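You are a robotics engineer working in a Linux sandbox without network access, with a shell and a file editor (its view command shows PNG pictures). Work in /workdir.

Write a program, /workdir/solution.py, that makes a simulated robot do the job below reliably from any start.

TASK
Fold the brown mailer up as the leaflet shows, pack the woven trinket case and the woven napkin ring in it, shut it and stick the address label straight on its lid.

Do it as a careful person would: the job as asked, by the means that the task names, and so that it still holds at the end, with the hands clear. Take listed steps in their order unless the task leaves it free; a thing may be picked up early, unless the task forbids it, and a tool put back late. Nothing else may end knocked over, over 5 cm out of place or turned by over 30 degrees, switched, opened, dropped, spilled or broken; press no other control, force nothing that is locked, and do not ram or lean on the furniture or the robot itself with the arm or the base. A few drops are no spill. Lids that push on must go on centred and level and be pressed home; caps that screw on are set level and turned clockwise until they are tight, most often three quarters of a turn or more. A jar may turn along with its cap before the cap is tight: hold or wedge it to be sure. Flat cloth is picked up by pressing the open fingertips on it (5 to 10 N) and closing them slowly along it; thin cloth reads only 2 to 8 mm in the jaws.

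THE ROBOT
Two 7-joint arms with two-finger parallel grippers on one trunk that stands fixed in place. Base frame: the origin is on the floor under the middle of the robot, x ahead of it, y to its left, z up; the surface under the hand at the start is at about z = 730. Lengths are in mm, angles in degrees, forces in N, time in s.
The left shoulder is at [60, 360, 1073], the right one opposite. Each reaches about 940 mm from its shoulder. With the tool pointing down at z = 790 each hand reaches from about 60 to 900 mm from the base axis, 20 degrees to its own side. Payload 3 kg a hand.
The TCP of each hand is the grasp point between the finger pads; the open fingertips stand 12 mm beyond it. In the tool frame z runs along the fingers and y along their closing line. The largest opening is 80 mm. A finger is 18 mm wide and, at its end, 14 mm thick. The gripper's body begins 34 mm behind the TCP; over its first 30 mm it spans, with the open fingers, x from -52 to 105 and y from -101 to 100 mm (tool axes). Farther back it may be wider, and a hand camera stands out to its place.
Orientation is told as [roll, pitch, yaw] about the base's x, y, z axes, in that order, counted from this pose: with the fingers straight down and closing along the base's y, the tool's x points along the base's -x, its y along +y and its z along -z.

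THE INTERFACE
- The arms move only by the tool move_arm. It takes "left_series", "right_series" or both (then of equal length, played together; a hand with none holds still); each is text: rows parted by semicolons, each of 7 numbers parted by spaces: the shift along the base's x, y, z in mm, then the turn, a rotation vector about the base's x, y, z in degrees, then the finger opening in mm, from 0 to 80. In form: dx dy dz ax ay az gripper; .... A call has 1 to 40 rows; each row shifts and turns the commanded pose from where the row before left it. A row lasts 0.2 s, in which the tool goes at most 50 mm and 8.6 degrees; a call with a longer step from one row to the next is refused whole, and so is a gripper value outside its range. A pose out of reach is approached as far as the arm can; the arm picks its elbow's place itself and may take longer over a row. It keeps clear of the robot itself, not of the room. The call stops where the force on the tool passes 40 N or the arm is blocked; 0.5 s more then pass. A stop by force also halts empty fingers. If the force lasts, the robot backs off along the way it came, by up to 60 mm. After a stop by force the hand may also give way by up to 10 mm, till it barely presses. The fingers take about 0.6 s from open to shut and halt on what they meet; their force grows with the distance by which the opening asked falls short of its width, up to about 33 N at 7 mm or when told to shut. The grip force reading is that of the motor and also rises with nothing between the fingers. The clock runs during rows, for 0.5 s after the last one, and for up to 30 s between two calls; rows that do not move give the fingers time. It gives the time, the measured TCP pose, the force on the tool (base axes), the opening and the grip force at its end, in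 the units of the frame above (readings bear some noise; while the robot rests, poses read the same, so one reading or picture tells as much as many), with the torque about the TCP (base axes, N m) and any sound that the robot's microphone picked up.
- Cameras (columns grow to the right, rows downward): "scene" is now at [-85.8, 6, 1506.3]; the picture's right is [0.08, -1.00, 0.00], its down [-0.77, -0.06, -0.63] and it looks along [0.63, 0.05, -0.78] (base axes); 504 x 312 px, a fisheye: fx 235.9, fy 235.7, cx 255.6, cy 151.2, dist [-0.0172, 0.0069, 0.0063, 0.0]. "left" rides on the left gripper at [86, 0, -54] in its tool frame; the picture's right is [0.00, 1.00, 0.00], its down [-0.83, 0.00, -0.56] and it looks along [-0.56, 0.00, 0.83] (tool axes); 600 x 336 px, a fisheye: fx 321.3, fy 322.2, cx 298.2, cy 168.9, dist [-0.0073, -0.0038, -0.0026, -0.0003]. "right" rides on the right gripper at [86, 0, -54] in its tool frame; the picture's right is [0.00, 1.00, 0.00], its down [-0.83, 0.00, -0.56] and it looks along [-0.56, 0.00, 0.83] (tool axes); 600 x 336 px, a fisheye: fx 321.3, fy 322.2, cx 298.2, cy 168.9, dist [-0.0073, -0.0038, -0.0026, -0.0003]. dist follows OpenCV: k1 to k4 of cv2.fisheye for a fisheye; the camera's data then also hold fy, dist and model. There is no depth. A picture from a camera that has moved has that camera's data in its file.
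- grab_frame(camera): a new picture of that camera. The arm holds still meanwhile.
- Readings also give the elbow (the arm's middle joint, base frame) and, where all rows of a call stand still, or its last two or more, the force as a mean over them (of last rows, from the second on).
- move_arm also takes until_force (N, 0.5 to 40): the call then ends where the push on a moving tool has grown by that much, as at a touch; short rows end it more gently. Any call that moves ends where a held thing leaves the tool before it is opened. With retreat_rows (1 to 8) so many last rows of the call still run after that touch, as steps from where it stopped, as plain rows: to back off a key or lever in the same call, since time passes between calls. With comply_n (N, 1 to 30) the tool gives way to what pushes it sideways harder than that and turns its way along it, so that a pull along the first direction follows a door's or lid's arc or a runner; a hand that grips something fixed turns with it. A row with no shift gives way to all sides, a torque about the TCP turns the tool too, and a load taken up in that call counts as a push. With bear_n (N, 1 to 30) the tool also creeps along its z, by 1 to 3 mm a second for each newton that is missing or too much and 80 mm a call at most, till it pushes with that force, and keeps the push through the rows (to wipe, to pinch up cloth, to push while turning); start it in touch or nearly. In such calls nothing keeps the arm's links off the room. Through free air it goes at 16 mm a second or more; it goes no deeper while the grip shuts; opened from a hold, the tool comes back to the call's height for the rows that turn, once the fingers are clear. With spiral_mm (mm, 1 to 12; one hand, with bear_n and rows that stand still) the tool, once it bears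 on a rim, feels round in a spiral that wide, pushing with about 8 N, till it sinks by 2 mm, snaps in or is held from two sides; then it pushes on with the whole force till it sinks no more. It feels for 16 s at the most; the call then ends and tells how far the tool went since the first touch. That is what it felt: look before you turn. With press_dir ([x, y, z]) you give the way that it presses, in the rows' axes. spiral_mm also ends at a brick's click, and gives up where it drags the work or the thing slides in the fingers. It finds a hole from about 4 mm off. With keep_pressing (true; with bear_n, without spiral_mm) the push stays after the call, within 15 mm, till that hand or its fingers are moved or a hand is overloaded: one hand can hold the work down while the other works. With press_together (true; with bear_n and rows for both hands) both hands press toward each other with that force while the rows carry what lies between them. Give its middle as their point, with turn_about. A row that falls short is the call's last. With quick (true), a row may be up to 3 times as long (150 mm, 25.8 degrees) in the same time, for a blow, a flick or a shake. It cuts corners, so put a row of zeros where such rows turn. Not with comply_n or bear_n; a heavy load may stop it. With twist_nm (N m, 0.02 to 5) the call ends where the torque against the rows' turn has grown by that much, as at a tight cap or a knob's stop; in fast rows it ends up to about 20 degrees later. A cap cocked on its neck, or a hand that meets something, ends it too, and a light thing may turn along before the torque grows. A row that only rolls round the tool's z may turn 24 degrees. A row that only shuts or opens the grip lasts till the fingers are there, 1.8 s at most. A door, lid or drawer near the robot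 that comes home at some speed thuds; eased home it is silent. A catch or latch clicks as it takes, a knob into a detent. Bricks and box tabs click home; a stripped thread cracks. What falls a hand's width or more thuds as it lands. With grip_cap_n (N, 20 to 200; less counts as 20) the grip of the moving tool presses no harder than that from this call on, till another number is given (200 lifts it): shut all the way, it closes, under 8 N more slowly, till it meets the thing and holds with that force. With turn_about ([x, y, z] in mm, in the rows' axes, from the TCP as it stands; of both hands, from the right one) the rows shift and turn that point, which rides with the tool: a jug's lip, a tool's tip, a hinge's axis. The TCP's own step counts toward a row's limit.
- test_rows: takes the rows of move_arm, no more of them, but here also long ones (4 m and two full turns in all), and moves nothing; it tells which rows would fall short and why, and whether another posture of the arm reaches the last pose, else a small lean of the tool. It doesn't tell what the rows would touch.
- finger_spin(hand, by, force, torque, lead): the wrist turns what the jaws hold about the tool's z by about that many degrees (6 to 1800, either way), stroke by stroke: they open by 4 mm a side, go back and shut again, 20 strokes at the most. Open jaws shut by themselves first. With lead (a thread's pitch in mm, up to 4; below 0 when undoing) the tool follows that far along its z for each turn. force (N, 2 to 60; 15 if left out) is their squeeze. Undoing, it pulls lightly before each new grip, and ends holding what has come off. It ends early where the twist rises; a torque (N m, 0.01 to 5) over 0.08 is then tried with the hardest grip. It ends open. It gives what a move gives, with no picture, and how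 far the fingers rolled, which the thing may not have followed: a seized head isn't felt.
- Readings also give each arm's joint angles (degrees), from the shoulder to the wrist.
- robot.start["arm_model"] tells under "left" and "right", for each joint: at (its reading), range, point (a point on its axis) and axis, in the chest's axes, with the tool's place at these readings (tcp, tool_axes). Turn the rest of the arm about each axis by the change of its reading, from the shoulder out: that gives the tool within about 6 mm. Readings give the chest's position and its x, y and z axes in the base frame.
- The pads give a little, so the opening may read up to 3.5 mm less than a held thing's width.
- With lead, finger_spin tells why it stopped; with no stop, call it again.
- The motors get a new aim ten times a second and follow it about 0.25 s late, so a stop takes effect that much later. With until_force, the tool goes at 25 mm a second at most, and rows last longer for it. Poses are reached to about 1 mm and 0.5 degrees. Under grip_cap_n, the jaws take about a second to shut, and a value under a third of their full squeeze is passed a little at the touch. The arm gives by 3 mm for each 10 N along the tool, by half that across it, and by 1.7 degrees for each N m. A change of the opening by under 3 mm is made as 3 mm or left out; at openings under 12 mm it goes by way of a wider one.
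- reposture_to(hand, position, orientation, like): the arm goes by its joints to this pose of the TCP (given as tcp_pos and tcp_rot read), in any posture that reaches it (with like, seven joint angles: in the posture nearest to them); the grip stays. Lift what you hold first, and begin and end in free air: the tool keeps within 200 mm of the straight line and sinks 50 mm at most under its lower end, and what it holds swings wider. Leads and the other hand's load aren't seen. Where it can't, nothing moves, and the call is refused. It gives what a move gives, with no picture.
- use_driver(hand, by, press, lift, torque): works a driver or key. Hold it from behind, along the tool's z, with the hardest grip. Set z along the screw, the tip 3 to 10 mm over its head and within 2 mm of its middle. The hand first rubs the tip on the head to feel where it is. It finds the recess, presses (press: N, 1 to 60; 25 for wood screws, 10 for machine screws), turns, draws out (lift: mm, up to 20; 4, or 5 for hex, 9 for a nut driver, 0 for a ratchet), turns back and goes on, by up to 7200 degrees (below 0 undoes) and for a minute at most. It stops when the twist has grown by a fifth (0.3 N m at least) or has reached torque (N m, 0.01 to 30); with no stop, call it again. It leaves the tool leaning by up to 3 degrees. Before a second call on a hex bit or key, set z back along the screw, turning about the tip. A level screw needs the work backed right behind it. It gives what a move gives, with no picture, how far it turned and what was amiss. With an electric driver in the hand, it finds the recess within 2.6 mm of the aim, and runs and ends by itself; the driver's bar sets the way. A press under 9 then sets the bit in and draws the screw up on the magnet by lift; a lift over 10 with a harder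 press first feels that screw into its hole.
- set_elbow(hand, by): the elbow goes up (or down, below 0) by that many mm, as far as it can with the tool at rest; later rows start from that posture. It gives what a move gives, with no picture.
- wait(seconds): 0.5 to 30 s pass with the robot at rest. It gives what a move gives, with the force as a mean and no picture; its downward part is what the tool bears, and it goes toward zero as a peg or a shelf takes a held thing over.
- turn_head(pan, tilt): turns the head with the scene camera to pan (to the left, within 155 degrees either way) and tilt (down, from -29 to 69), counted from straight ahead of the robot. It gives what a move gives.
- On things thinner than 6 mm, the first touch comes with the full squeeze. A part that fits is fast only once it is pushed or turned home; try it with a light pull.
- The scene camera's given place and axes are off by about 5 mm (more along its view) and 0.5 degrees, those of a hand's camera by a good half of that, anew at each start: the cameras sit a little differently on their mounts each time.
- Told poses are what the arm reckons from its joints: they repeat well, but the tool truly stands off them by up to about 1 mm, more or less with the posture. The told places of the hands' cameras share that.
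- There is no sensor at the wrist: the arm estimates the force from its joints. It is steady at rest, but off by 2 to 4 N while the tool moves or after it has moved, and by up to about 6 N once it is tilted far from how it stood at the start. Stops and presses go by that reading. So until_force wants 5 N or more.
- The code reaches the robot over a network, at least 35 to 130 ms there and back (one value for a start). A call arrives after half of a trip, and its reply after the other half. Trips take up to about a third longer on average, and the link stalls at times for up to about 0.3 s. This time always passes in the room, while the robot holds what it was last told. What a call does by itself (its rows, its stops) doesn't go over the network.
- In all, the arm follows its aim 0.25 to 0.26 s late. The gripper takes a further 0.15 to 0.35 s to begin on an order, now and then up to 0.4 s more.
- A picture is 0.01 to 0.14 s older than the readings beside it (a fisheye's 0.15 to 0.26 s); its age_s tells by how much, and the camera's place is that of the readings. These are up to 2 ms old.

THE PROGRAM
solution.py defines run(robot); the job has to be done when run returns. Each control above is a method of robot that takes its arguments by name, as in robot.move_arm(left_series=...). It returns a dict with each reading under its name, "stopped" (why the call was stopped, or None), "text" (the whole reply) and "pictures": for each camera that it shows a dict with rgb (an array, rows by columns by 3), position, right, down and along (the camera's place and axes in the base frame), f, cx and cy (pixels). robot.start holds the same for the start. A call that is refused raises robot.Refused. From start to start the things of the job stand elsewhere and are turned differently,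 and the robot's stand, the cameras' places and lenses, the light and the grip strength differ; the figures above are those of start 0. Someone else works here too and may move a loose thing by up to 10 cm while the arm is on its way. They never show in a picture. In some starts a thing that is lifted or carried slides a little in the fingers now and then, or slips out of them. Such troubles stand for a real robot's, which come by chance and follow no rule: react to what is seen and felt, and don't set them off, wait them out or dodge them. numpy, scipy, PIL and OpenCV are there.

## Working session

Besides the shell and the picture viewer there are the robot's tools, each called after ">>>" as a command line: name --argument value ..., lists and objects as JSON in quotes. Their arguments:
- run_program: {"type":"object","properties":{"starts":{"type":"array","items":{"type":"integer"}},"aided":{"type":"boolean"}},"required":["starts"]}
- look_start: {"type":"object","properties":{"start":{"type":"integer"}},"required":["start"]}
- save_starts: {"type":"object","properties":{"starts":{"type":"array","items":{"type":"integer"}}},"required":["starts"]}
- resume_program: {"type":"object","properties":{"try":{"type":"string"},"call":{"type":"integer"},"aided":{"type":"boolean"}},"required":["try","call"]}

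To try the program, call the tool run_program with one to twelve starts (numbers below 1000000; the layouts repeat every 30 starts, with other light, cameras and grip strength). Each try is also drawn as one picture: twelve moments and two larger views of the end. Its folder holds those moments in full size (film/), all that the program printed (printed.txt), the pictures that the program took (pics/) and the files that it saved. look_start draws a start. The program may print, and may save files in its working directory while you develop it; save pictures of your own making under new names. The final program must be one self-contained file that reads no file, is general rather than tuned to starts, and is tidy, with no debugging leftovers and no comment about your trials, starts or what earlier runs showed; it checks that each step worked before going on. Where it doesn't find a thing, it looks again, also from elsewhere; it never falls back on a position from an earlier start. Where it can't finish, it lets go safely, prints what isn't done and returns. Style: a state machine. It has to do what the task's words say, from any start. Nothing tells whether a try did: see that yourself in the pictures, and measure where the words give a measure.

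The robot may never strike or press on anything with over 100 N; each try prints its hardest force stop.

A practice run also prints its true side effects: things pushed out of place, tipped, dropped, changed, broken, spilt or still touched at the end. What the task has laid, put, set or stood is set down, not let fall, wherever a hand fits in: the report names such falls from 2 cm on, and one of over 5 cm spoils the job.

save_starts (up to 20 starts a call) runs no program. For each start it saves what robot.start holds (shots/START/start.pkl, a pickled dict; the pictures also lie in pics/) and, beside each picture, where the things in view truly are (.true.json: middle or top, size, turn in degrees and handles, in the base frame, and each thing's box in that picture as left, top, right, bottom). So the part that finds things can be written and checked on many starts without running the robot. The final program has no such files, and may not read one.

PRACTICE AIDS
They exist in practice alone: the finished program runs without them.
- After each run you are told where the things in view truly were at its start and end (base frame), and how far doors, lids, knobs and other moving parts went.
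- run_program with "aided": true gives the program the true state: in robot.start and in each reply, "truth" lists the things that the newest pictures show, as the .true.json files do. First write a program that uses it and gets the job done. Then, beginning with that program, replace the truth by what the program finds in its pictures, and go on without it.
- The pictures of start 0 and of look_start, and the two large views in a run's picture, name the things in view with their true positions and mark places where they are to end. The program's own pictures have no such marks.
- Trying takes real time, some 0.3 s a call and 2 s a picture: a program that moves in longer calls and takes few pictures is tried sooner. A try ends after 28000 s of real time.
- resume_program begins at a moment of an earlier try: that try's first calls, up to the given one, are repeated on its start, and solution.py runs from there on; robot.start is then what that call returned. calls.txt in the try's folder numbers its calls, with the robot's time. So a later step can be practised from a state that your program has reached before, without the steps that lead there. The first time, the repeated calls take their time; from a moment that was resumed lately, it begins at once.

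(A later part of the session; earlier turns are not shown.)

```bash
cd /workdir/fin && cat p3.py && cat p4.py
```

```text
# ---------------------------------------------------------------- moving

TIP = 12.3                  # the fingertips lie this far beyond the TCP
TOOL_DOWN = np.diag([-1.0, 1.0, -1.0])
HIGH = 240.0                # the TCP passes over everything at this height

Pose = namedtuple("Pose", "at axes gap", defaults=(None, None, None))   # None keeps what was
Leg = namedtuple("Leg", "poses step turn", defaults=(45, 8))            # mm and degrees a row
STILL = Pose()


def upright(camera=0, lean=0, toward=0):
    """Tool axes with the fingers down; camera and toward (of the lean) are angles from u."""
    x = vec(cos(camera), sin(camera), 0)
    return rot((-sin(toward), cos(toward), 0), lean) @ np.column_stack([x, np.cross(x, W), -W])


def pose(point, axes, gap=None, part=(0, 0, TIP)):
    """The pose that brings a part of the hand (in tool axes) to a point."""
    return Pose(vec(*point) - axes @ vec(*part), axes, gap)


def shifted(start, *shift):
    return start._replace(at=start.at + shift)


def sided(side, right):
    """A pose of the right hand as it is, or its mirror image for the left hand."""
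    flip = vec(side, 1, 1)
    return Pose(None if right.at is None else right.at * flip,
                None if right.axes is None else right.axes * flip[:, None] * (1, side, 1),
                right.gap)


def placed(frame, local):
    """A pose within a frame, told in the base frame."""
    return Pose(None if local.at is None else frame.to_base(local.at),
                None if local.axes is None else frame.axes @ local.axes, local.gap)


def gaps_early(poses):
    """The fingers follow late, so each pose asks for the next one's opening."""
    return [this._replace(gap=after.gap) for this, after in zip(poses, poses[1:] + poses[-1:])]


def dwell(seconds):
    return Leg([STILL] * round(seconds / 0.2))


def turn_between(axes, other):
    return Rotation.from_matrix(other @ axes.T).as_rotvec(degrees=True)


def in_rows(start, leg):
    """The poses of a leg, filled in so that no step from one to the next is too long."""
    rows = []
    for goal in leg.poses:
        goal = Pose(*(old if new is None else new for old, new in zip(start, goal)))
        shift, turn = goal.at - start.at, turn_between(start.axes, goal.axes)
        steps = max(np.linalg.norm(shift) / leg.step, np.linalg.norm(turn) / leg.turn)
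        count = max(1, math.ceil(steps - 1e-6))
        for share in np.arange(1, count + 1) / count:
            turned = Rotation.from_rotvec(turn * share, degrees=True).as_matrix()
            rows.append(Pose(start.at + shift * share, turned @ start.axes, goal.gap))
        start = goal
    return rows


def as_text(start, rows):
    steps = [(*(row.at - before.at), *turn_between(before.axes, row.axes), row.gap)
             for before, row in zip([start] + rows, rows)]
    return "; ".join(" ".join(f"{value:.3f}" for value in step) for step in steps)


def solve_joints(model, goal, seed):
    """Joint angles like seed for a pose in the chest's frame, and their room to the joints' ends."""
    low, high = np.transpose(model["range"])

    def miss(angles):
        at, axes = vec(*model["tcp"]), np.transpose(model["tool_axes"])
        for i in reversed(range(7)):
            turn = rot(model["axis"][i], angles[i] - model["at"][i])
            at, axes = turn @ (at - model["point"][i]) + model["point"][i], turn @ axes
        cramp = 4 * np.exp(-np.minimum(angles - low, high - angles) / 12)
        return [*(at - goal.at), *5 * turn_between(axes, goal.axes),
                (angles[2] - seed[2]) / 20, *cramp]

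    found = optimize.least_squares(miss, np.clip(seed, low + 1, high - 1), bounds=(low, high),
                                   ftol=1e-3, max_nfev=80)
    room = np.minimum(found.x - low, high - found.x).min()
    return found.x, room - np.linalg.norm(found.fun[:6])


class Arms:
    """Moves the hands through poses that are told in self.frame."""

    def __init__(self, robot):
        self.robot = robot
        self.readings = dict(robot.start)
        self.frame = ROOM
        self.clicks = 0
        self.aim = {side: Pose(gap=80) for side in HAND}
        self.resync(*HAND)

    def call(self, control, **arguments):
        try:
            reply = getattr(self.robot, control)(**arguments)
        except self.robot.Refused as refusal:
            raise Trouble(f"{control} was refused: {refusal}") from refusal
        self.readings.update(reply)
        self.clicks += len(re.findall("heard:.*click", reply["text"]))
        return reply

    def reading(self, side, name):
        return np.array(self.readings[f"{HAND[side]}_{name}"], float)

    def gap(self, side):
        return float(self.reading(side, "finger_gap"))

    def measured(self, side):
        turn = Rotation.from_euler("xyz", self.reading(side, "tcp_rot"), degrees=True)
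        return Pose(self.reading(side, "tcp_pos"), turn.as_matrix() @ TOOL_DOWN, self.gap(side))

    def resync(self, *sides):
        """Take the measured poses for the commanded ones."""
        for side in sides:
            self.aim[side] = self.measured(side)._replace(gap=self.aim[side].gap)

    def aimed(self, side):
        at, axes, gap = self.aim[side]
        return Pose(self.frame.to_local(at), self.frame.axes.T @ axes, gap)

    def point(self, side, part=(0, 0, TIP)):
        """Where a part of the hand is measured to be."""
        at, axes, _ = self.measured(side)
        return self.frame.to_local(at + axes @ part)

    def _rows(self, side, leg):
        poses = [placed(self.frame, local) for local in leg.poses]
        return in_rows(self.aim[side], leg._replace(poses=poses))

    def move(self, legs, **options):
        """Play a leg for each side given, together. Tells whether a touch ended it."""
        paths = {side: self._rows(side, leg) for side, leg in legs.items()}
        while any(paths.values()):
            count = min(40, max(map(len, paths.values())))
            series = {}
            for side, path in paths.items():
                path += [(path or [self.aim[side]])[-1]] * (count - len(path))
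                series[f"{HAND[side]}_series"] = as_text(self.aim[side], path[:count])
                self.aim[side] = path[count - 1]
            reply = self.call("move_arm", **series, **options)
            stopped = reply["stopped"] or ""
            missed = re.search(r"out of reach.*short by ([\d.]+) mm and ([\d.]+)", reply["text"])
            if stopped or missed:
                self.resync(*paths)
            if "as was asked" in stopped:
                return True
            if "left the tool" in stopped:
                count = int(re.search(r"stopped in row (\d+)", reply["text"]).group(1)) - 1
            elif stopped or (missed and max(map(float, missed.groups())) > 4):
                raise Trouble(stopped or missed.group(0))
            paths = {side: in_rows(self.aim[side], Leg(path[count:], 49, 8.5))
                     for side, path in paths.items()}
        return False

    def go(self, side, *poses, step=45, **options):
        return self.move({side: Leg(poses, step)}, **options)

    def shift(self, side, *shift, step=45):
        self.go(side, shifted(self.aimed(side), *shift), step=step)

    def play(self, side, legs, **options):
        """Play the legs of a motion that is written for the right hand."""
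        for leg in legs:
            poses = [sided(side, right) for right in leg.poses]
            self.move({side: leg._replace(poses=poses)}, **options)

    def feel_down(self, side, height, step=4):
        """Lower the fingertips toward a height. Gives theirs if they touch on the way."""
        goal = shifted(self.aimed(side), 0, 0, height - self.point(side)[2])
        return self.point(side)[2] if self.go(side, goal, step=step, until_force=7) else None

    def bear(self, side, force, seconds, **options):
        """Press along the fingers. Leave the press by let_up."""
        self.move({side: dwell(seconds)}, bear_n=force, **options)
        self.resync(side)

    def let_up(self, side, *shift):
        self.shift(side, *shift, step=8)
        self.resync(side)

    def reaches(self, side, legs):
        """Whether the arm could play a motion from where it stands."""
        rows = self._rows(side, Leg([sided(side, right) for leg in legs for right in leg.poses]))
        rows = rows[::-math.ceil(len(rows) / 40)][::-1]
        reply = self.call("test_rows", **{f"{HAND[side]}_series": as_text(self.aim[side], rows)})
        return "fall short" not in reply["text"]

    def route(self, side, goal, height=HIGH):
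        """Poses up to a height, across and down. The wrist turns by way of its middle."""
        start = self.aimed(side)
        height = max(height, goal.at[2])
        first = vec(*start.at[:2], max(height, start.at[2]))
        last = vec(*goal.at[:2], height)
        middle = self.frame.axes.T @ ROOM.axes @ sided(side, Pose(axes=upright())).axes
        turns = [turn_between(middle, axes) for axes in (start.axes, goal.axes)]
        across = [Pose(first + (last - first) * share,
                       Rotation.from_rotvec(turns[0] + (turns[1] - turns[0]) * share,
                                            degrees=True).as_matrix() @ middle, goal.gap)
                  for share in (0.5, 1)]
        return [Pose(first), *across, goal]

    def travel(self, goals, height=HIGH, twist=10):
        """Take hands to their goals; two that move together swing apart on the way."""
        routes = {side: self.route(side, goal, height) for side, goal in goals.items()}
        bow = 0 if len(routes) < 2 else (420 - routes[1][1].at[0] + routes[-1][1].at[0]) / 2
        if bow > 60:
            self.move({side: Leg([route.pop(0), shifted(route.pop(0), side * bow, 0, 0)])
                       for side, route in routes.items()})
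        self.move({side: Leg(route) for side, route in routes.items()})
        for side in goals:
            self.untwist(side, twist)

    def joints_for(self, side, local, seed):
        at, axes, _ = placed(self.frame, local)
        chest = np.array(self.readings["chest axes"])
        goal = Pose(chest @ (at - self.readings["chest position"]), chest @ axes)
        return solve_joints(self.robot.start["arm_model"][HAND[side]], goal, seed)

    def reposture(self, side, local, angles):
        at, axes, _ = placed(self.frame, local)
        turn = Rotation.from_matrix(axes @ TOOL_DOWN).as_euler("xyz", degrees=True)
        self.call("reposture_to", hand=HAND[side], position=at.tolist(),
                  orientation=turn.tolist(), like=angles.tolist())
        self.resync(side)

    def untwist(self, side, twist):
        """In free air, undo what the joints have drifted; twist swings the elbow outward."""
        now, here = self.reading(side, "joint angles"), self.aimed(side)
        seed = vec(now[0] + now[2] - twist, 15, twist, 135, 0, 40, now[4] + now[6])
        goal, room = self.joints_for(side, here, seed)
        steps = math.ceil((abs(goal - now).max() - 12) / 50) if room > 0 else 0
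        with contextlib.suppress(Trouble):
            for angles in np.linspace(now, goal, steps + 1)[1:]:
                self.reposture(side, here, angles)

    def limber(self, side, legs):
        """In free air, swing the elbow to where the arm can play a motion."""
        for twist in (0, -20, 20, -35, 0):
            self.untwist(side, twist)
            if self.reaches(side, legs):
                break

    def rest(self, *sides):
        """Take hands out of the way."""
        frame, self.frame = self.frame, ROOM
        try:
            self.travel({side: sided(side, Pose(vec(440, 520, 290), upright(), 80))
                         for side in sides})
        finally:
            self.frame = frame

# ---------------------------------------------------------------- motions
# Written for the right hand in the mailer's frame; the left hand plays their mirror images.

LIFT_U = 68.0               # where along its length the front wall is lifted
LIFT_REACH = 160.4          # from the back hinge to the front edge
PIN_AXES = upright(72, 26, 50)
TUCK_HINGE = vec(10, LID_V, 158)
WING_AXES = rot(W, 3) @ upright(0, 58)
LABEL_SPOT = vec(25, 3.7)
ASIDE = pose((260, 20, 190), upright(0, 15))
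OVER_TRAY = Pose(vec(0, -20, 240), upright(-90), 80)
OVER_PARCEL = Pose(vec(0, -30, 200), upright(-90), 80)
OVER_LABEL = Pose(vec(60, 0, 215), upright(), 40)
OVER_FLAP = pose((200, -10, 180), upright(0, -8), 80)

# Pointing away from the robot takes a posture with the wrist turned over.
PEELING_POSTURES = vec(-15, 15, 25, 150, -130, 45, 55), vec(-100, 75, 55, 148, -140, 12, -45)
LAYING_POSTURE = vec(15, 45, 40, 118, -110, 58, 42)


def nook_pose(frame, corner, stance, slack, height):
    """Shut fingertips in an inner corner of the blank, told in the room's frame.

    stance is the camera's way and a lean away from it; leaning, only one edge comes down.
    """
    camera, lean = stance
    half_width = 3 if lean else 9
    turned = frame.axes.T @ ROOM.axes @ upright(camera)
    half_size = half_width * abs(turned[:, 0]) + 14 * abs(turned[:, 1])
    point = frame.to_base(vec(*corner, 0) * (NOOK + half_size + slack) + height * W)
    low_edge = ROOM.to_local(point) - half_width * upright(camera)[:, 0]
    return pose(low_edge, upright(camera, -lean, camera), 0, (-9, 0, TIP))


def pin_pose(height):
    """A corner of the shut fingertips over the back wall, to pin it to the table."""
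    return pose((40, 101, CARD + height), PIN_AXES, 0, (9, 0, TIP))


def raised(angle):
    return vec(0, -cos(angle), sin(angle))


def lift_pose(angle, reach, roll):
    """The near finger against the front edge while the floor swings about the back hinge."""
    axes = upright(0, np.interp(angle, (20, 75), (-8, 8)))
    edge = BACK_HINGE + LIFT_U * U + reach * raised(angle)
    return pose(edge, rot(U, roll) @ axes, 80, vec(0, 40, TIP) + 0.78 * roll * axes[2])


def swing_pose(angle, roll, depth=27, gap=0):
    """The front wall in the jaws, with the floor at an angle and the wall at roll from plumb."""
    hinge = BACK_HINGE + LIFT_U * U + 103 * raised(angle)
    return pose(hinge + depth * raised(90 - roll), rot(U, roll) @ upright(0, 10), gap)


def stand_floor_up(roll):
    angles = (0, 2, 4, 6, 9, 12, 16, 20, *range(25, 76, 5))
    return [Leg([lift_pose(angle, 158 if angle <= 30 else 159, roll) for angle in angles]),
            Leg([swing_pose(90, 0, gap=80)], 10, 5),
            Leg([Pose(gap=0)])]


def crease_walls():
    """Bend the back crease well over, then lower the floor with the front wall kept plumb."""
    return [Leg([swing_pose(angle, 90 - angle, 26) for angle in (*range(95, 136, 5), 139, 143)]),
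            dwell(6),
            Leg([*(swing_pose(angle, 90 - angle) for angle in range(140, 94, -5)),
                 swing_pose(90, 0, 29), swing_pose(82, 8, 30), swing_pose(77, 13),
                 *(swing_pose(angle, angle / 5.5, 25.5) for angle in range(70, -1, -5))])]


def hold_pose(u, w, gap=None, tip=4):
    """The jaws astride the front wall, which they tip outward to make way for the ears."""
    roll = rot(U, tip)
    return Pose(FRONT_HINGE + roll @ (u, 0, w - 1.4), roll @ upright(0, 10), gap)


def take_front_wall(depth, gap, tip):
    return [Leg([hold_pose(130, 120, gap, tip), hold_pose(80, 95, gap, tip)]),
            Leg([hold_pose(70, depth, gap, tip)], 20),
            Leg([Pose(gap=0)])]


def fold_back_ear():
    """Sweep the ear in with the far finger, then push it well past square and hold it."""
    def sweep(angle, radius=33):
        axes = upright(np.interp(angle, (0, 50, 100), (0, -28, -45)), 36,
                       np.interp(angle, (25, 100), (0, -20)))
        point = (90 + radius * cos(angle), 57.7 - radius * sin(angle), 27)
        return pose(point, axes, 36, (0, -25, TIP))

    def poke(u, v, w=27):
        return pose((u, v, w), upright(-80, 12, -50), 0)

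    start = sweep(-30, 42)
    return [Leg([shifted(start, 60, 0, 90), shifted(start, 45, 0, 10)]),
            Leg([start, sweep(-15, 36), *map(sweep, range(0, 91, 15)), sweep(100)], 10),
            Leg([sweep(70), sweep(40), shifted(sweep(40), 45, 0, 10), poke(165, 20, 32)]),
            Leg([poke(140, 20), poke(105, 18)], 12),
            Leg([poke(88, 22), poke(80, 28), poke(75, 34), poke(73, 39)], 6),
            dwell(6),
            Leg([poke(85, 24), poke(105, 18), poke(150, 18), poke(160, 0, 70)], 20)]


def fold_front_ear():
    def finger(u, v, w=26):
        return pose((u, v, w), upright(0, 20), 80, (0, -47, TIP))

    def sweep(angle):
        return finger(90 + 32 * cos(angle), -51.5 + 32 * sin(angle))

    return [Leg([finger(135, -70, 100), finger(128, -82, 70), finger(124, -82)]),
            Leg([*map(sweep, range(-40, 121, 20)), sweep(127), sweep(134)], 10),
            dwell(5),
            Leg([sweep(100), sweep(80), sweep(60), finger(135, -25, 30)], 15),
            Leg([finger(160, -25, 110)])]


def straighten_back_wall():
    """With the jaws astride the tuck flap, swing the back wall and lid past plumb."""
    def astride(angle, radius, u=50):
        point = BACK_HINGE + (u, radius * cos(angle), radius * sin(angle))
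        return pose(point, rot(U, (angle - 90) * 0.6) @ upright(), 76)

    return [Leg([astride(80, 200, 190), astride(72, 235, 150), astride(68, 235)]),
            Leg([astride(68, 174)], 25),
            Leg([astride(angle, 174) for angle in (80, 90, 98, 105)]),
            Leg([astride(85, 174), astride(82, 235), astride(82, 235, 190)])]


def wedge_pose(u, w):
    """The upper edge of the shut fingertips, in line with the side flap."""
    return pose((u, -15, w), upright(0, 25), 0, (-9, 0, TIP))


def raise_flap():
    arc = ((10, 104), (20, 100), (35, 97), (50, 95), (65, 95), (78, 95), (86, 95))
    return [Leg([wedge_pose(SIDE_HINGE + r * cos(a), 1.4 + r * sin(a)) for a, r in arc], 10),
            Leg([wedge_pose(170, 105), wedge_pose(220, 120)])]


def roll_flap_over():
    """Stand the outer wall up and roll the inner wall over the ears, with the inner finger."""
    def finger(u, w, gap=50):
        return pose((u, -10, w), upright(-90), gap, (0, gap / 2, TIP))

    return [Leg([finger(235, 110), finger(230, 50), finger(205, 50)]),
            Leg([finger(180, 55), finger(160, 70), finger(138, 86), finger(115, 95)], 10),
            Leg([finger(95, 98), finger(75, 92)], 8),
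            Leg([finger(60, 80, 70), finger(52, 64, 70)], 8),
            Leg([finger(49, 50, 70), finger(50, 35, 66)], 5),
            Leg([finger(56, 26, 56), finger(66, 22, 38)], 5),
            Leg([finger(76, 20, 22)], 5)]


def clamp_pose(w, gap, u=89.9):
    """The jaws astride a double side wall."""
    return pose((u, -10, w), upright(-90), gap)


def thing_part(thing):
    """Where a gripped thing's middle is in the tool's axes, level with the fingertips."""
    return vec(0, -thing.grip, TIP)


def grip_pose(thing, point, camera=-90, gap=None):
    return pose(point, upright(camera), gap, thing_part(thing))


def approach_tray(thing, start):
    """A low way for a carried thing to the mailer's left front, and up over its wall."""
    u, v, _ = start.at
    return [Pose(vec(min(u, -250), v, start.at[2])), grip_pose(thing, (-250, -60, 40)),
            grip_pose(thing, (-190, -60, 80))]


def wing_pose(gap, u=58, v=55, w=95):
    """The far finger behind the upright lid, the near one before its wing."""
    return pose((u, v - max(gap, 6) / 2, w), WING_AXES, gap)


def fold_wing():
    def sweep(angle, radius=34):
        point = (82 + radius * cos(angle), LID_V - radius * sin(angle),
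                 np.interp(angle, (30, 100), (106, 100)))
        return pose(point, WING_AXES, 40, (0, 27, TIP))

    start = sweep(-32, 40)
    return [Leg([shifted(start, 70, 0, 60)._replace(axes=upright(0, 30)),
                 shifted(start, 50, 0, 10), start]),
            Leg([*map(sweep, range(-15, 106, 15)), sweep(118)], 10),
            Leg([wing_pose(0)] * 5)]


def leave_wing():
    return [Leg([wing_pose(15, v=58), wing_pose(25, v=62), wing_pose(32, v=62),
                 wing_pose(32, 62, 60), wing_pose(32, 75, 60, 99), wing_pose(32, 110, 60, 105),
                 wing_pose(32, 150, 60, 135)], 15)]


def square_wing():
    """Pull a wing that was long held shut back to square."""
    def hook(u, v, w=108):
        return pose((u, v, w), upright(-45, 45, -45), 50, (0, 25, TIP))

    return [Leg([hook(125, -21, 130), hook(85, -18)]),
            Leg([hook(62, -12), hook(57, 3.5), hook(58, 13.5)], 12),
            Leg([hook(69, 13.5)], 4),
            Leg([hook(67, 1.5), hook(80, -16, 115), hook(160, -26, 150)], 20)]


def lid_pose(angle, roll, gap, depth=0):
    """The far finger on the back of the lid, which is swung forward by angle."""
    point = vec(TUCK_HINGE[0], LID_V, LID_W - depth) + rot(U, angle) @ (0, 1.4, 67.7)
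    return pose(point, rot(U, roll) @ upright(), gap, (0, -gap / 2, TIP))


def fold_tuck():
    """Sweep the tuck flap forward and end with it and the lid wedged between the fingers."""
    def finger(angle, radius, roll=0, gap=44, thickness=14):
        point = TUCK_HINGE + rot(U, angle) @ (0, 1.4, radius)
        return pose(point, rot(U, roll) @ upright(), gap, (0, gap / 2 + thickness, TIP))

    start = finger(-25, 44)
    wedging = ((90, 28, 0, 44), (93, 28, -7, 44), (96, 28, -14, 44), (99, 28, -21, 44),
               (102, 27, -28, 41), (105, 27, -35, 38), (107, 27, -40, 38))
    return [Leg([pose((190, 70, 200), upright(0, 15), 44), shifted(start, 120, 0, 20),
                 shifted(start, 0, 0, 10), start]),
            Leg([finger(angle, 42) for angle in (-10, 0, 10, 20, 30, 45, 60, 75, 90)], 8),
            Leg(gaps_early([finger(*values, 0) for values in wedging])
                + [lid_pose(0, -41, 37)] * 2)]


def lower_lid():
    """Swing the lid down till the tuck flap is inside the front wall, let it go and press."""
    def wedged(angles):
        return [lid_pose(angle, angle - 37, 31) for angle in angles]

    opening = ((31, 31), (27, 35), (23, 38), (18, 42), (14, 46), (10, 50), (6, 54), (3, 58),
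               (0, 62), (0, 62))
    return [Leg(gaps_early([lid_pose(0, -41, 37), lid_pose(2, -37, 34), *wedged(range(4, 31, 3))])),
            Leg(wedged((*range(33, 55, 3), *range(56, 69, 2)))),
            Leg(gaps_early([lid_pose(68 + 0.8 * i, *values) for i, values in enumerate(opening)])),
            Leg([lid_pose(angle, 0, 62, 1) for angle in range(76, 91, 2)]),
            Leg([lid_pose(90, 0, 62, 6)], 2)]


def peel_label(roll, swing):
    """In the label's frame: take its free end by its faces and draw it up off the feeder."""
    def tips(v, w, gap=0):
        return pose((0, v, w), rot(U, roll) @ upright(0, swing), gap)

    return [Leg([tips(20, 190, 40), tips(-40, 100, 40)]),
            Leg([tips(-32, 80, 40), tips(-22, 77, 40)], 10),
            Leg([tips(-22, 77)]),
            Leg([tips(-22, 82), tips(-20, 92), tips(-14, 108)], 4),
            Leg([tips(-5, 125), tips(0, 160)], 8)]


def label_pose(height, swing, chord=60):
    """The label's held end at a height over the lid while its far end touches down."""
    v = LABEL_SPOT[1] + 33 - math.sqrt(chord ** 2 - height ** 2)
    return pose((LABEL_SPOT[0], v, 58 + height), rot(U, 48) @ upright(0, swing), 0)


def lay_label(swing):
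    bending = ((40, 60), (33, 59.8), (26, 59.5), (19, 59), (13, 58.4))
    return [Leg([shifted(label_pose(40, swing), 0, 0, 20)]),
            Leg([shifted(label_pose(42, swing), 0, 0, 2)], 8),
            Leg([label_pose(height, swing, chord) for height, chord in bending], 4)]


def release_label(swing):
    """Open only the upper finger, then draw the lower one out from under the glue."""
    held = label_pose(13, swing, 58.4)
    opening = [Pose(held.at - held.axes[:, 1] * gap / 2, gap=12) for gap in (2, 6, 10, 12, 12)]
    return [Leg(opening),
            Leg([shifted(opening[-1], 0, -6, 1), shifted(opening[-1], 0, -12, 2)], 2),
            Leg([shifted(opening[-1], 0, -30, 4)], 3),
            Leg([shifted(opening[-1], 0, -40, 30), shifted(opening[-1], 170, -10, 110)], 30)]


def presser_pose(v, w):
    """The left hand's fingertips over the label's far end."""
    return pose((LABEL_SPOT[0], v, w), upright(90, 22, 90), 16, (9, 0, TIP))


def dab_label():
    """For the left hand: press the label on, spot by spot, from its far end to its near one."""
    return [pose((LABEL_SPOT[0], LABEL_SPOT[1] + v, w), upright(90), 18)
            for v in (28, 9, -10, -29) for w in (68, 62, 56, 56, 56, 62, 68)]
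```

```bash
cd /workdir/fin && cat p1.py; cat mk; cat t_plan.py; cat t_sim.py; cat t_sim2.py
```

```text
"""Fold the mailer, pack the trinket case and the napkin ring, shut it and label it.

Places are mostly told in the mailer's own frame: the origin lies on the table under the
middle of its floor, u runs to its right, v toward its lid and w upward. Units are mm,
degrees and N. A side is +1 for the mailer's right and -1 for its left.
"""
import contextlib
import itertools
import math
import re
from collections import Counter, namedtuple

import cv2
import numpy as np
from scipy import ndimage, optimize
from scipy.spatial.transform import Rotation

LEFT, RIGHT = "left", "right"
HAND = {-1: LEFT, 1: RIGHT}
TABLE = 730.0
SQUARE = -90.0          # yaw of a frame whose v points straight away from the robot
U, V, W = np.eye(3)


class Trouble(Exception):
    """A step did not work out."""


# ---------------------------------------------------------------- geometry

def vec(*values):
    return np.array(values, float)


def sin(degrees):
    return math.sin(math.radians(degrees))


def cos(degrees):
    return math.cos(math.radians(degrees))


def wrap(degrees):
    return (degrees + 180) % 360 - 180


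def rot(axis, degrees):
    axis = np.asarray(axis, float)
    return Rotation.from_rotvec(axis / np.linalg.norm(axis) * degrees, degrees=True).as_matrix()


def grid(*axes):
    return np.array(list(itertools.product(*axes)), float)


class Frame:
    """A place and a turn on the table top."""

    def __init__(self, x, y, yaw):
        self.x, self.y, self.yaw = float(x), float(y), wrap(float(yaw))
        self.origin = vec(x, y, TABLE)
        self.axes = np.array([[cos(yaw), -sin(yaw), 0], [sin(yaw), cos(yaw), 0], [0, 0, 1]])

    def to_base(self, points):
        return np.asarray(points, float) @ self.axes.T + self.origin

    def to_local(self, points):
        return (np.asarray(points, float) - self.origin) @ self.axes

    def moved(self, du=0.0, dv=0.0, turn=0.0):
        return Frame(*self.to_base((du, dv, 0))[:2], self.yaw + turn)

    def offset(self, other):
        """The other frame's shift (u, v) and turn as seen from this one."""
        return vec(*self.to_local(other.origin)[:2], wrap(other.yaw - self.yaw))

    def near(self, other, distance, turn):
        offset = self.offset(other)
        return np.hypot(*offset[:2]) <= distance and abs(offset[2]) <= turn


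ROOM = Frame(0, 0, SQUARE)


# ---------------------------------------------------------------- shapes

def rectangle(u0, u1, v0, v1):
    return [(u0, v0), (u1, v0), (u1, v1), (u0, v1)]


def along_outline(corners, spacing):
    """Points along a closed outline, and the outline's direction at each."""
    corners = np.asarray(corners, float)
    points, directions = [], []
    for a, b in zip(corners, np.roll(corners, -1, 0)):
        length = np.linalg.norm(b - a)
        count = max(1, round(length / spacing))
        points += [a + (b - a) * (i + 0.5) / count for i in range(count)]
        directions += [(b - a) / length] * count
    return np.array(points), np.array(directions)


class Shape:
    """Flat faces that make up a thing; only the edges of the firm ones are measured."""

    def __init__(self, firm, loose=()):
        self.faces = []
        for face in [*firm, *loose]:
            face = np.asarray(face, float)
            steps = np.linspace(0, 1, 4, endpoint=False)[None, :, None]
            rim = face[:, None] + (np.roll(face, -1, 0) - face)[:, None] * steps
            self.faces.append(rim.reshape(-1, 3))
        outlines = [along_outline(face, 5) for face in firm]
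        self.points, self.directions = (np.vstack(part) for part in zip(*outlines))


def card(outline, place=lambda points: points):
    """The two faces of a panel of card, from its outline in the flat blank."""
    return [place(np.array([(u, v, w) for u, v in outline], float)) for w in (0, CARD)]


def hinged(point, axis, degrees):
    return lambda points: (points - point) @ rot(axis, degrees).T + point


def block(u, v, w0, w1):
    bottom, top = ([(*corner, w) for corner in rectangle(-u, u, -v, v)] for w in (w0, w1))
    return [bottom, top] + [[bottom[i - 1], bottom[i], top[i], top[i - 1]] for i in range(4)]


def both_sides(outline):
    return [[(side * u, v) for u, v in outline] for side in (1, -1)]


CARD = 2.8
WALL = 57.0
FRONT_HINGE, BACK_HINGE = vec(0, -51.5, 1.4), vec(0, 51.5, 1.4)
FRONT_EDGE = -108.5
SIDE_HINGE = 93.3
LID_V, LID_W, LID_DEPTH = 53.5, 58.4, 99.7
NOOK = vec(137.5, 53, 0)    # the inner corner between an ear and a side flap
EAR = [(90, 54), (137.5, 54), (137.5, 92), (112, 106.5), (90, 107)]
FLAP = [(93.3, -53), (150.3, -53), (150.3, -49), (212.7, -46), (212.7, 46), (150.3, 49),
        (150.3, 53), (93.3, 53)]
WING = [(82, 110), (100, 120), (110, 128), (120, 140), (129, 154), (129, 184), (82, 201)]
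TUCK = [(-77, 208.2), (77, 208.2), (77, 238), (71, 252), (57, 258), (-57, 258), (-71, 252),
        (-77, 238)]
FLOOR = [rectangle(-93.3, 93.3, -51.5, 51.5)]
LID = [rectangle(-82, 82, 108.5, 208.2), TUCK, *both_sides(WING)]
BACK = [rectangle(-90, 90, 51.5, 108.5), *both_sides(EAR)]
FRONT = [[(u, -v) for u, v in outline] for outline in BACK]


def cards(outlines, place=lambda points: points):
    return [face for outline in outlines for face in card(outline, place)]


BLANK = Shape(cards(FLOOR + both_sides(FLAP) + FRONT + BACK + LID))
UPRIGHT_LID = cards(LID, hinged(BACK_HINGE, U, 90))
RAISED = {side: Shape(cards([flap]), block(90, 53, 0, 59) + UPRIGHT_LID)
          for side, flap in zip((1, -1), both_sides(FLAP))}
TRAY = Shape(block(94.7, 52.9, 0, 59), UPRIGHT_LID)
PARCEL = Shape(block(94.7, 52.9, 0, 59))

LABEL_W = 75.0              # the label's height on its feeder
LABEL, STUCK_LABEL = (Shape([[(u, v, w) for u, v in rectangle(-30, 30, -40, 40)]])
                      for w in (LABEL_W, 59))
MAILER_BLOCK = vec(-130, -55, -1), vec(130, 90, 210)
FEEDER = vec(-60, -40, -1), vec(60, 102, 77)    # its corners in the label's frame

# The case is taken across, the ring by its wall: grip is the TCP's distance from the middle,
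# opening and held tell the jaws' width before and in the grip, spot is u in the mailer.
Thing = namedtuple("Thing", "name colour radius height grip opening held spot")
CASE = Thing("trinket case", "red", 28.0, 22.0, 0, 72, (48, 60), -26)
RING = Thing("napkin ring", "green", 25.5, 21.0, 22, 22, (2, 11), 45)
THINGS = (CASE, RING)

#!/bin/bash
# mk [STOP] [STRICT] [RESUME]
cd /workdir/fin; cat p1.py p2.py p3.py p4.py p5.py p6.py > full.py
if [ "$1" == final ]; then grep -v "# DEV" full.py > ../solution.py; else
(cat full.py dev.py; echo "STOP='${1:-}'; STRICT=${2:-1}; RESUME='${3:+/workdir/runs/$3}'") > ../solution.py; fi
python3 -m pyflakes full.py 2>/dev/null; python3 -c "import ast;ast.parse(open('../solution.py').read())"
src=open('/workdir/fin/t_lay.py').read().split("if __name__=='__main__':")[0]
exec(src)
t0=time.time()
for k in(3,4,5): exec(open(f'/workdir/fin/p{k}.py').read())
print('import %.1f'%(time.time()-t0),len(FOLDING_ROOM),len(OUTLINE))
ims=[]
import sys
for n in map(int,sys.argv[1:]) if sys.argv[1:] else range(30):
    t0=time.time(); T=truth(n); e,le,lf=S[n]; t=Table(e,le); t.leaflet=lf; t.label=FR(T['address label'])
    t.things={CASE:vec(*T['woven trinket case']['centre'][:2]),RING:vec(*T['woven napkin ring']['centre'][:2])}
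    m=FR(T['brown mailer']); w=t.work_place(); b=t.brink_place(m,w)
    busy=np.vstack([passed([m]+t.way(m,b.moved(0,40))),passed(t.way(m,b)),passed([b]+glide(b,w),FLAPS),w.to_base(KEPT_BARE)])
    parks=[];hr=[]
    for th in t.in_the_way(busy):
        hr.append(round(t.hand_room(th,t.things[th],-90)))
        t.things[th]=t.parking_place(th,busy); parks.append(t.things[th])
    out=[]; cur=m; t1=time.time()
    for k in range(10):
        if cur.near(b,6,3): break
        fr,H=t.stroke(cur,b); c={s:H[s][0] for s in H}
        cam={s:H[s][1] for s in c}; ac=max(max(-u*v*c[s][0]*c[s][1] for u,v,_ in [ROOM.axes@upright(cam[s][0])[:,1]@f.axes for f in [cur]+fr]) for s in c); hp={s:ROOM.to_base(hand_points([nook_pose(f,c[s],cam[s],12,1) for f in [cur]+fr])) for s in c}
        out.append('%s%d c%d h%d/%d %s/%s a%.2f'%('B' if c[1][1]==c[-1][1] else 'D',len(fr),t.clearance(passed(fr)),t.clearance(hp[-1]),t.clearance(hp[1]),cam[-1].astype(int),cam[1].astype(int),ac*(c[1][1]!=c[-1][1]))); cur=fr[-1]
    print('%2d work %d %d c%d brink %d %d'%(n,w.x,w.y,t.clearance(w.to_base(FOLDING_ROOM)),b.x,b.y),*out,'%.1f %.1f'%(t1-t0,time.time()-t1))
    ims.append(draw(T,e,le,lf,str(n),w,parks))
len(ims)==30 and sheet(ims)
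exec(open('/workdir/fin/t_post.py').read().split("if __name__")[0])
def jac(m,j):
    R=np.eye(3); t=np.zeros(3); ax=[];pt=[]
    for i in range(7):
        a=np.array(m['axis'][i]); p=np.array(m['point'][i])+(0,0,1073)
        ax.append(R@a); pt.append(R@p+t); Ri=rot(a,j[i]-m['at'][i]); t=t+R@(p-Ri@p); R=R@Ri
    P=R@(np.array(m['tcp'])+(0,0,1073))+t
    return P,R@np.transpose(m['tool_axes']),np.vstack([np.cross(ax,(P-pt)/1000).T,np.transpose(ax)*0.3]),np.array(pt)
def follow(side,q,rows,null=None,w=np.ones(7)):
    m=S['arm_model'][HAND[side]]; rg=np.array(m['range']); Q=[]; q=np.array(q,float)
    for p in rows:
        for it in range(30):
            P,R,J,_=jac(m,q); e=np.r_[(p.at-P)/1000,np.radians(turn_between(R,p.axes))*0.3]
            if np.linalg.norm(e)<2e-4: break
            Ji=(w[:,None]*J.T)@np.linalg.inv(J@(w[:,None]*J.T)+1e-5*np.eye(6)); dq=Ji@e; dq*=min(1,0.1/abs(dq).max())
            if null: dq+=(np.eye(7)-Ji@J)@null(q,rg)
            q=np.clip(q+np.degrees(dq),*rg.T)
        Q.append([*q,np.linalg.norm(e)*1000])
    return np.array(Q)
def rows_of(f,side,start,legs):
    out=[]; cur=placed(f,sided(side,start))
    for l in legs:
        r=in_rows(cur,l._replace(poses=[placed(f,sided(side,a)) for a in l.poses if a.at is not None]))
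        if r: out+=r; cur=r[-1]
    return out
if __name__=='__main__':
    f=Frame(511,29,-90); r=rows_of(f,1,OVER_FLAP,fold_back_ear()+fold_front_ear()+[Leg([OVER_FLAP])])
    for q in ([2,4,23,137,-13,43,-55],[-8,4,33,137,-13,43,-55]): print(follow(1,q,r)[::-10][::-1])
    f=Frame(494,152,-89); r=rows_of(f,1,ASIDE,fold_wing()+leave_wing()+square_wing()+[Leg([ASIDE])])
    print(follow(1,[-8,6,34,137,18,33,-80],r)[::-8][::-1])
exec(open('/workdir/fin/t_sim.py').read().split("if __name__=='__main__':\n    f=Frame(511")[0])
from multiprocessing import Pool
def start(f,p,tw):
    q=vec(10,10,tw,135,0,40,-60); return ik(1,placed(f,p),q,tw)[0]
def one(a):
    name,x,y,tw=a; p,legs=MM[name]; f=Frame(x,y,-90); q=start(f,p,tw)
    Q=follow(1,q,rows_of(f,1,p,legs))
    return '%3d,%4d,%3d,%2d'%(Q[:,5].min(),Q[:,6].min(),Q[-1,2]-tw,Q[:,7].max())
def table(names,tws=(-20,0,20,40),W=((440,0),(500,0),(570,0),(490,150),(490,-150),(450,210),(450,-210))):
    with Pool(4) as P:
        for n in names:
            print(n,W)
            for tw in tws: print('  %3d'%tw,' | '.join(P.map(one,[(n,x,y,tw) for x,y in W])))
MM={'bear':(OVER_FLAP,fold_back_ear()),'fear':(OVER_FLAP,fold_front_ear()+[Leg([OVER_FLAP])]),'ears':(OVER_FLAP,fold_back_ear()+fold_front_ear()+[Leg([OVER_FLAP])]),
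 'wall':(OVER_FLAP,[Leg([wedge_pose(250,90),wedge_pose(230,12)])]+raise_flap()+roll_flap_over()),
 'wingR':(ASIDE,fold_wing()+leave_wing()+square_wing()+[Leg([ASIDE])]),'wingL':(ASIDE,fold_wing()+leave_wing()+fold_tuck()+lower_lid())}
if __name__=='__main__': table(MM)
```

```bash
cd /workdir; grep -l "bear_n" runs/*/calls.txt | head -50 | while read f; do n=$(grep "bear_n" $f | grep -c "left_series.*right_series"); [ $n -gt 0 ] && echo $f $n; done; head -c 1500 runs/067_start18/calls.txt; cat fin/dev.py; cat fin/L
```

```text
1 3.4 s move_arm
2 4.8 s reposture_to
3 6.4 s reposture_to
4 7.7 s turn_head
5 8.9 s wait
6 9.0 s grab_frame
7 13.3 s move_arm
8 14.6 s reposture_to
9 15.7 s wait
10 15.8 s grab_frame
11 16.0 s grab_frame
12 21.8 s move_arm
13 23.4 s reposture_to
14 24.6 s wait
15 24.7 s grab_frame
16 24.9 s grab_frame
17 28.4 s move_arm
18 29.5 s wait
19 29.6 s grab_frame
20 30.7 s move_arm
21 32.5 s move_arm
22 34.3 s move_arm
23 35.5 s move_arm
24 37.8 s move_arm
25 38.6 s move_arm
26 40.5 s move_arm
27 41.7 s move_arm
28 43.0 s move_arm
29 44.2 s move_arm
30 48.9 s move_arm
31 50.1 s reposture_to
32 51.2 s wait
33 51.4 s grab_frame
34 51.5 s grab_frame
35 53.4 s move_arm
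36 55.2 s move_arm
37 56.4 s move_arm
38 59.4 s move_arm
39 62.5 s move_arm
40 65.3 s move_arm
41 66.6 s reposture_to
42 68.2 s reposture_to
43 69.3 s turn_head
44 70.5 s wait
45 70.6 s grab_frame
46 74.9 s move_arm
47 76.2 s reposture_to
48 77.7 s reposture_to
49 78.8 s wait
50 79.0 s grab_frame
51 79.1 s grab_frame
52 81.1 s move_arm
53 82.5 s move_arm
54 90.7 s move_arm
55 92.4 s move_arm
56 93.5 s wait
57 93.7 s grab_frame
58 93.8 s grab_frame
59 96.6 s move_arm
60 98.5 s move_arm
61 99.6 s wait
62 99.8 s grab_frame
63 99.9 s grab_frame
64 101.8 s move_arm
65 103.2 s move_arm
66 107.2 s move_arm
67 109.1 s move_arm
68 110.2 s wait
69 110.3 s grab_frame
70 110.5 s grab_frame
71 113.8 s move_arm
72 115.9 s move_arm
73 118.2 s reposture_to
74 119.3 s wait
75 119.5 s grab_frame
76 119.6 s grab_frame
77 121.5 s move_arm
78

# ================= development harness
import builtins, pickle, os, sys, time, traceback
_log = open('log.txt', 'w')
np.set_printoptions(precision=1, suppress=True, linewidth=250)
def print(*a): builtins.print(*a, file=_log); _log.flush()
_T = {}; _n = [0]; _last = ['']; _job = [None]
_SHT = {'brown mailer ': '', 'right ': 'R', 'left ': 'L', ' wall': '', 'wall ': '', 'lid wing': 'wing', 'tuck flap': 'tuck', ' ear': 'Ear'}
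def _short(n):
    for a, c in _SHT.items(): n = n.replace(a, c)
    return n
def _FR(n):
    t = _T.get(n); return t and Frame(*t['centre'][:2], t['yaw'])
_shown = {}
def _delta():
    out = []
    for n, t in sorted(_T.items()):
        if 'now' in t:
            if abs(t['now'] - _shown.get(n, 0)) > 2.5: _shown[n] = t['now']; out.append('%s=%.0f' % (_short(n), t['now']))
        elif 'centre' in t and 'yaw' in t:
            p = vec(*t['centre'], t['yaw'], t.get('tilt', 0))
            if n not in _shown or abs(p - _shown[n]).max() > 2.5: _shown[n] = p; out.append('%s%s' % (n.split()[-1], p.astype(int).tolist()))
    return ' '.join(out).replace(', ', ',')
_call = Arms.call
def call(self, control, **a):
    r = _call(self, control, **a); _n[0] += 1
    for t in r.get('truth') or []: _T[t['name']] = t
    extra = [l[:200] for l in r['text'].split('\n') if l and not l.startswith(('clock', 'left_', 'right_', 'chest', 'head pan', 'stops so far', 'left joints allow', 'right joints allow', 'taken', 'every'))]
    extra = ['touch' if 'as was asked' in l else l for l in extra]
    f = [x for x in traceback.extract_stack()[:-1] if x.name not in ('move', 'go', 'play', 'shift', 'travel', 'call', '<listcomp>', 'reposture')][-1]
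    if control in ('move_arm', 'reposture_to'):
        ss = [s for s in HAND if HAND[s] + '_series' in a or a.get('hand') == HAND[s]]
        d = ' '.join('%s%s g%.1f F%s' % (HAND[s][0], np.round(self.point(s)).astype(int).tolist() if self.point(s)[2] > 7 else np.round(self.point(s), 1).tolist(), self.gap(s), np.round(self.frame.axes.T @ self.reading(s, 'wrist_force')).astype(int).tolist()) for s in ss).replace(', ', ',')
        J = ' J' + str([np.round(self.reading(s, 'joint angles')).astype(int).tolist() for s in ss]).replace(', ', ',')
        print(_n[0], 't%.0f' % self.readings['clock'], f.name[:9], d, '|', _delta(), *(['!!', *extra] if extra else []), J)
    elif control == 'test_rows': print(_n[0], 'test', r['text'][:300])
    elif control == 'grab_frame':
        d = _delta()
        if d: print(_n[0], 'pic', a['camera'], d)
    return r
Arms.call = call
_fit = fit
def fit(shots, shape, guess, *a, **k):
    fr, q = _fit(shots, shape, guess, *a, **k)
    name = [n for n, s in dict(BLANK=BLANK, R1=RAISED[1], L1=RAISED[-1], TRAY=TRAY, PARCEL=PARCEL, LABEL=LABEL, STUCK=STUCK_LABEL).items() if s is shape][0]
    t = _FR('address label' if name in ('LABEL', 'STUCK') else 'brown mailer')
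    print('   fit', _n[0], name, [s.camera for s in shots], 'q%.2f' % q, vec(fr.x, fr.y, fr.yaw), 'moved', guess.offset(fr), 'err', t and t.offset(fr), *([s.mount for s in shots[:2]] if k.get('calibrate') else []))
    return fr, q
_ft = find_thing
def find_thing(shot, thing, *a, **k):
    p = _ft(shot, thing, *a, **k); t = _T.get('woven ' + thing.name)
    print('   thing', _n[0], thing.name, p, 'err', None if p is None or t is None else p - t['centre'][:2]); return p
_bs = brown_share
def brown_share(*a):
    v = _bs(*a); print('   brown', v); return v
class Halt(Exception): pass
def _wrap(name):
    f = getattr(Job, name)
    def g(self):
        if name == STOP: raise Halt()
        print('==', name, 'call', _n[0], 't%.0f' % self.arms.readings['clock'], 'cpu%.0f' % time.process_time(), *[np.round(self.arms.reading(s, 'joint angles')).astype(int) for s in HAND])
        d = {k: v for k, v in self.__dict__.items() if k != 'arms'}
        fr = lambda x: x and (x.x, x.y, x.yaw)
        t = d['table']
        st = dict(state=name, n=_n[0], aim={s: tuple(p) for s, p in self.arms.aim.items()}, frame=fr(self.arms.frame), T=_T,
                  frames={k: fr(v) for k, v in d.items() if isinstance(v, Frame)}, carried=self.carried and self.carried.name,
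                  plain={k: v for k, v in d.items() if not isinstance(v, (Frame, Table, Thing)) and k not in ('packed',)},
                  table=t and (t.edge, t.left, t.leaflet, fr(t.label), {k.name: v for k, v in t.things.items()}))
        pickle.dump(st, open('state_%d.pkl' % _n[0], 'wb'))
        try: return f(self)
        except Trouble as e:
            if STRICT and name not in ('make_room', 'pack', 'bring_to_brink', 'calibrate'): print('TROUBLE', name, e); raise Halt()
            raise
    setattr(Job, name, g)
for _s in itertools.chain(*Job.STEPS.values()): _wrap(_s)
def run(robot):
    job = Job(robot); state = 'survey'
    for t in robot.start.get('truth') or []: _T[t['name']] = t
    if RESUME:
        st = pickle.load(open(RESUME, 'rb')); state = st['state']; _n[0] = st['n']; _T.update(st['T'])
        job.arms.aim = {s: Pose(*p) for s, p in st['aim'].items()}; job.arms.frame = Frame(*st['frame'])
        job.__dict__.update(st['plain']); job.__dict__.update({k: Frame(*v) for k, v in st['frames'].items()})
        by = {t.name: t for t in THINGS}; job.carried = by.get(st['carried'])
        e, l, lf, lab, th = st['table']; job.table = Table(e, l); job.table.leaflet = lf; job.table.label = Frame(*lab); job.table.things = {by[k]: v for k, v in th.items()}
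    try: job.run(state)
    except Halt:
        for c in ('scene', LEFT, RIGHT): job.arms.call('grab_frame', camera=c)
    except Exception: print(traceback.format_exc())
    _shown.clear(); print('END t%.0f' % job.arms.readings['clock'], _delta())
#!/bin/bash
# L prefix [tail lines] [width]
cd /workdir/runs; date +%T; for r in $1*; do echo "#### $r"; tail -${2:-30} $r/log.txt | sed "${4:-s/ J\[\[.*//}" | cut -c1-${3:-210}; tail -3 $r/printed.txt; done
```

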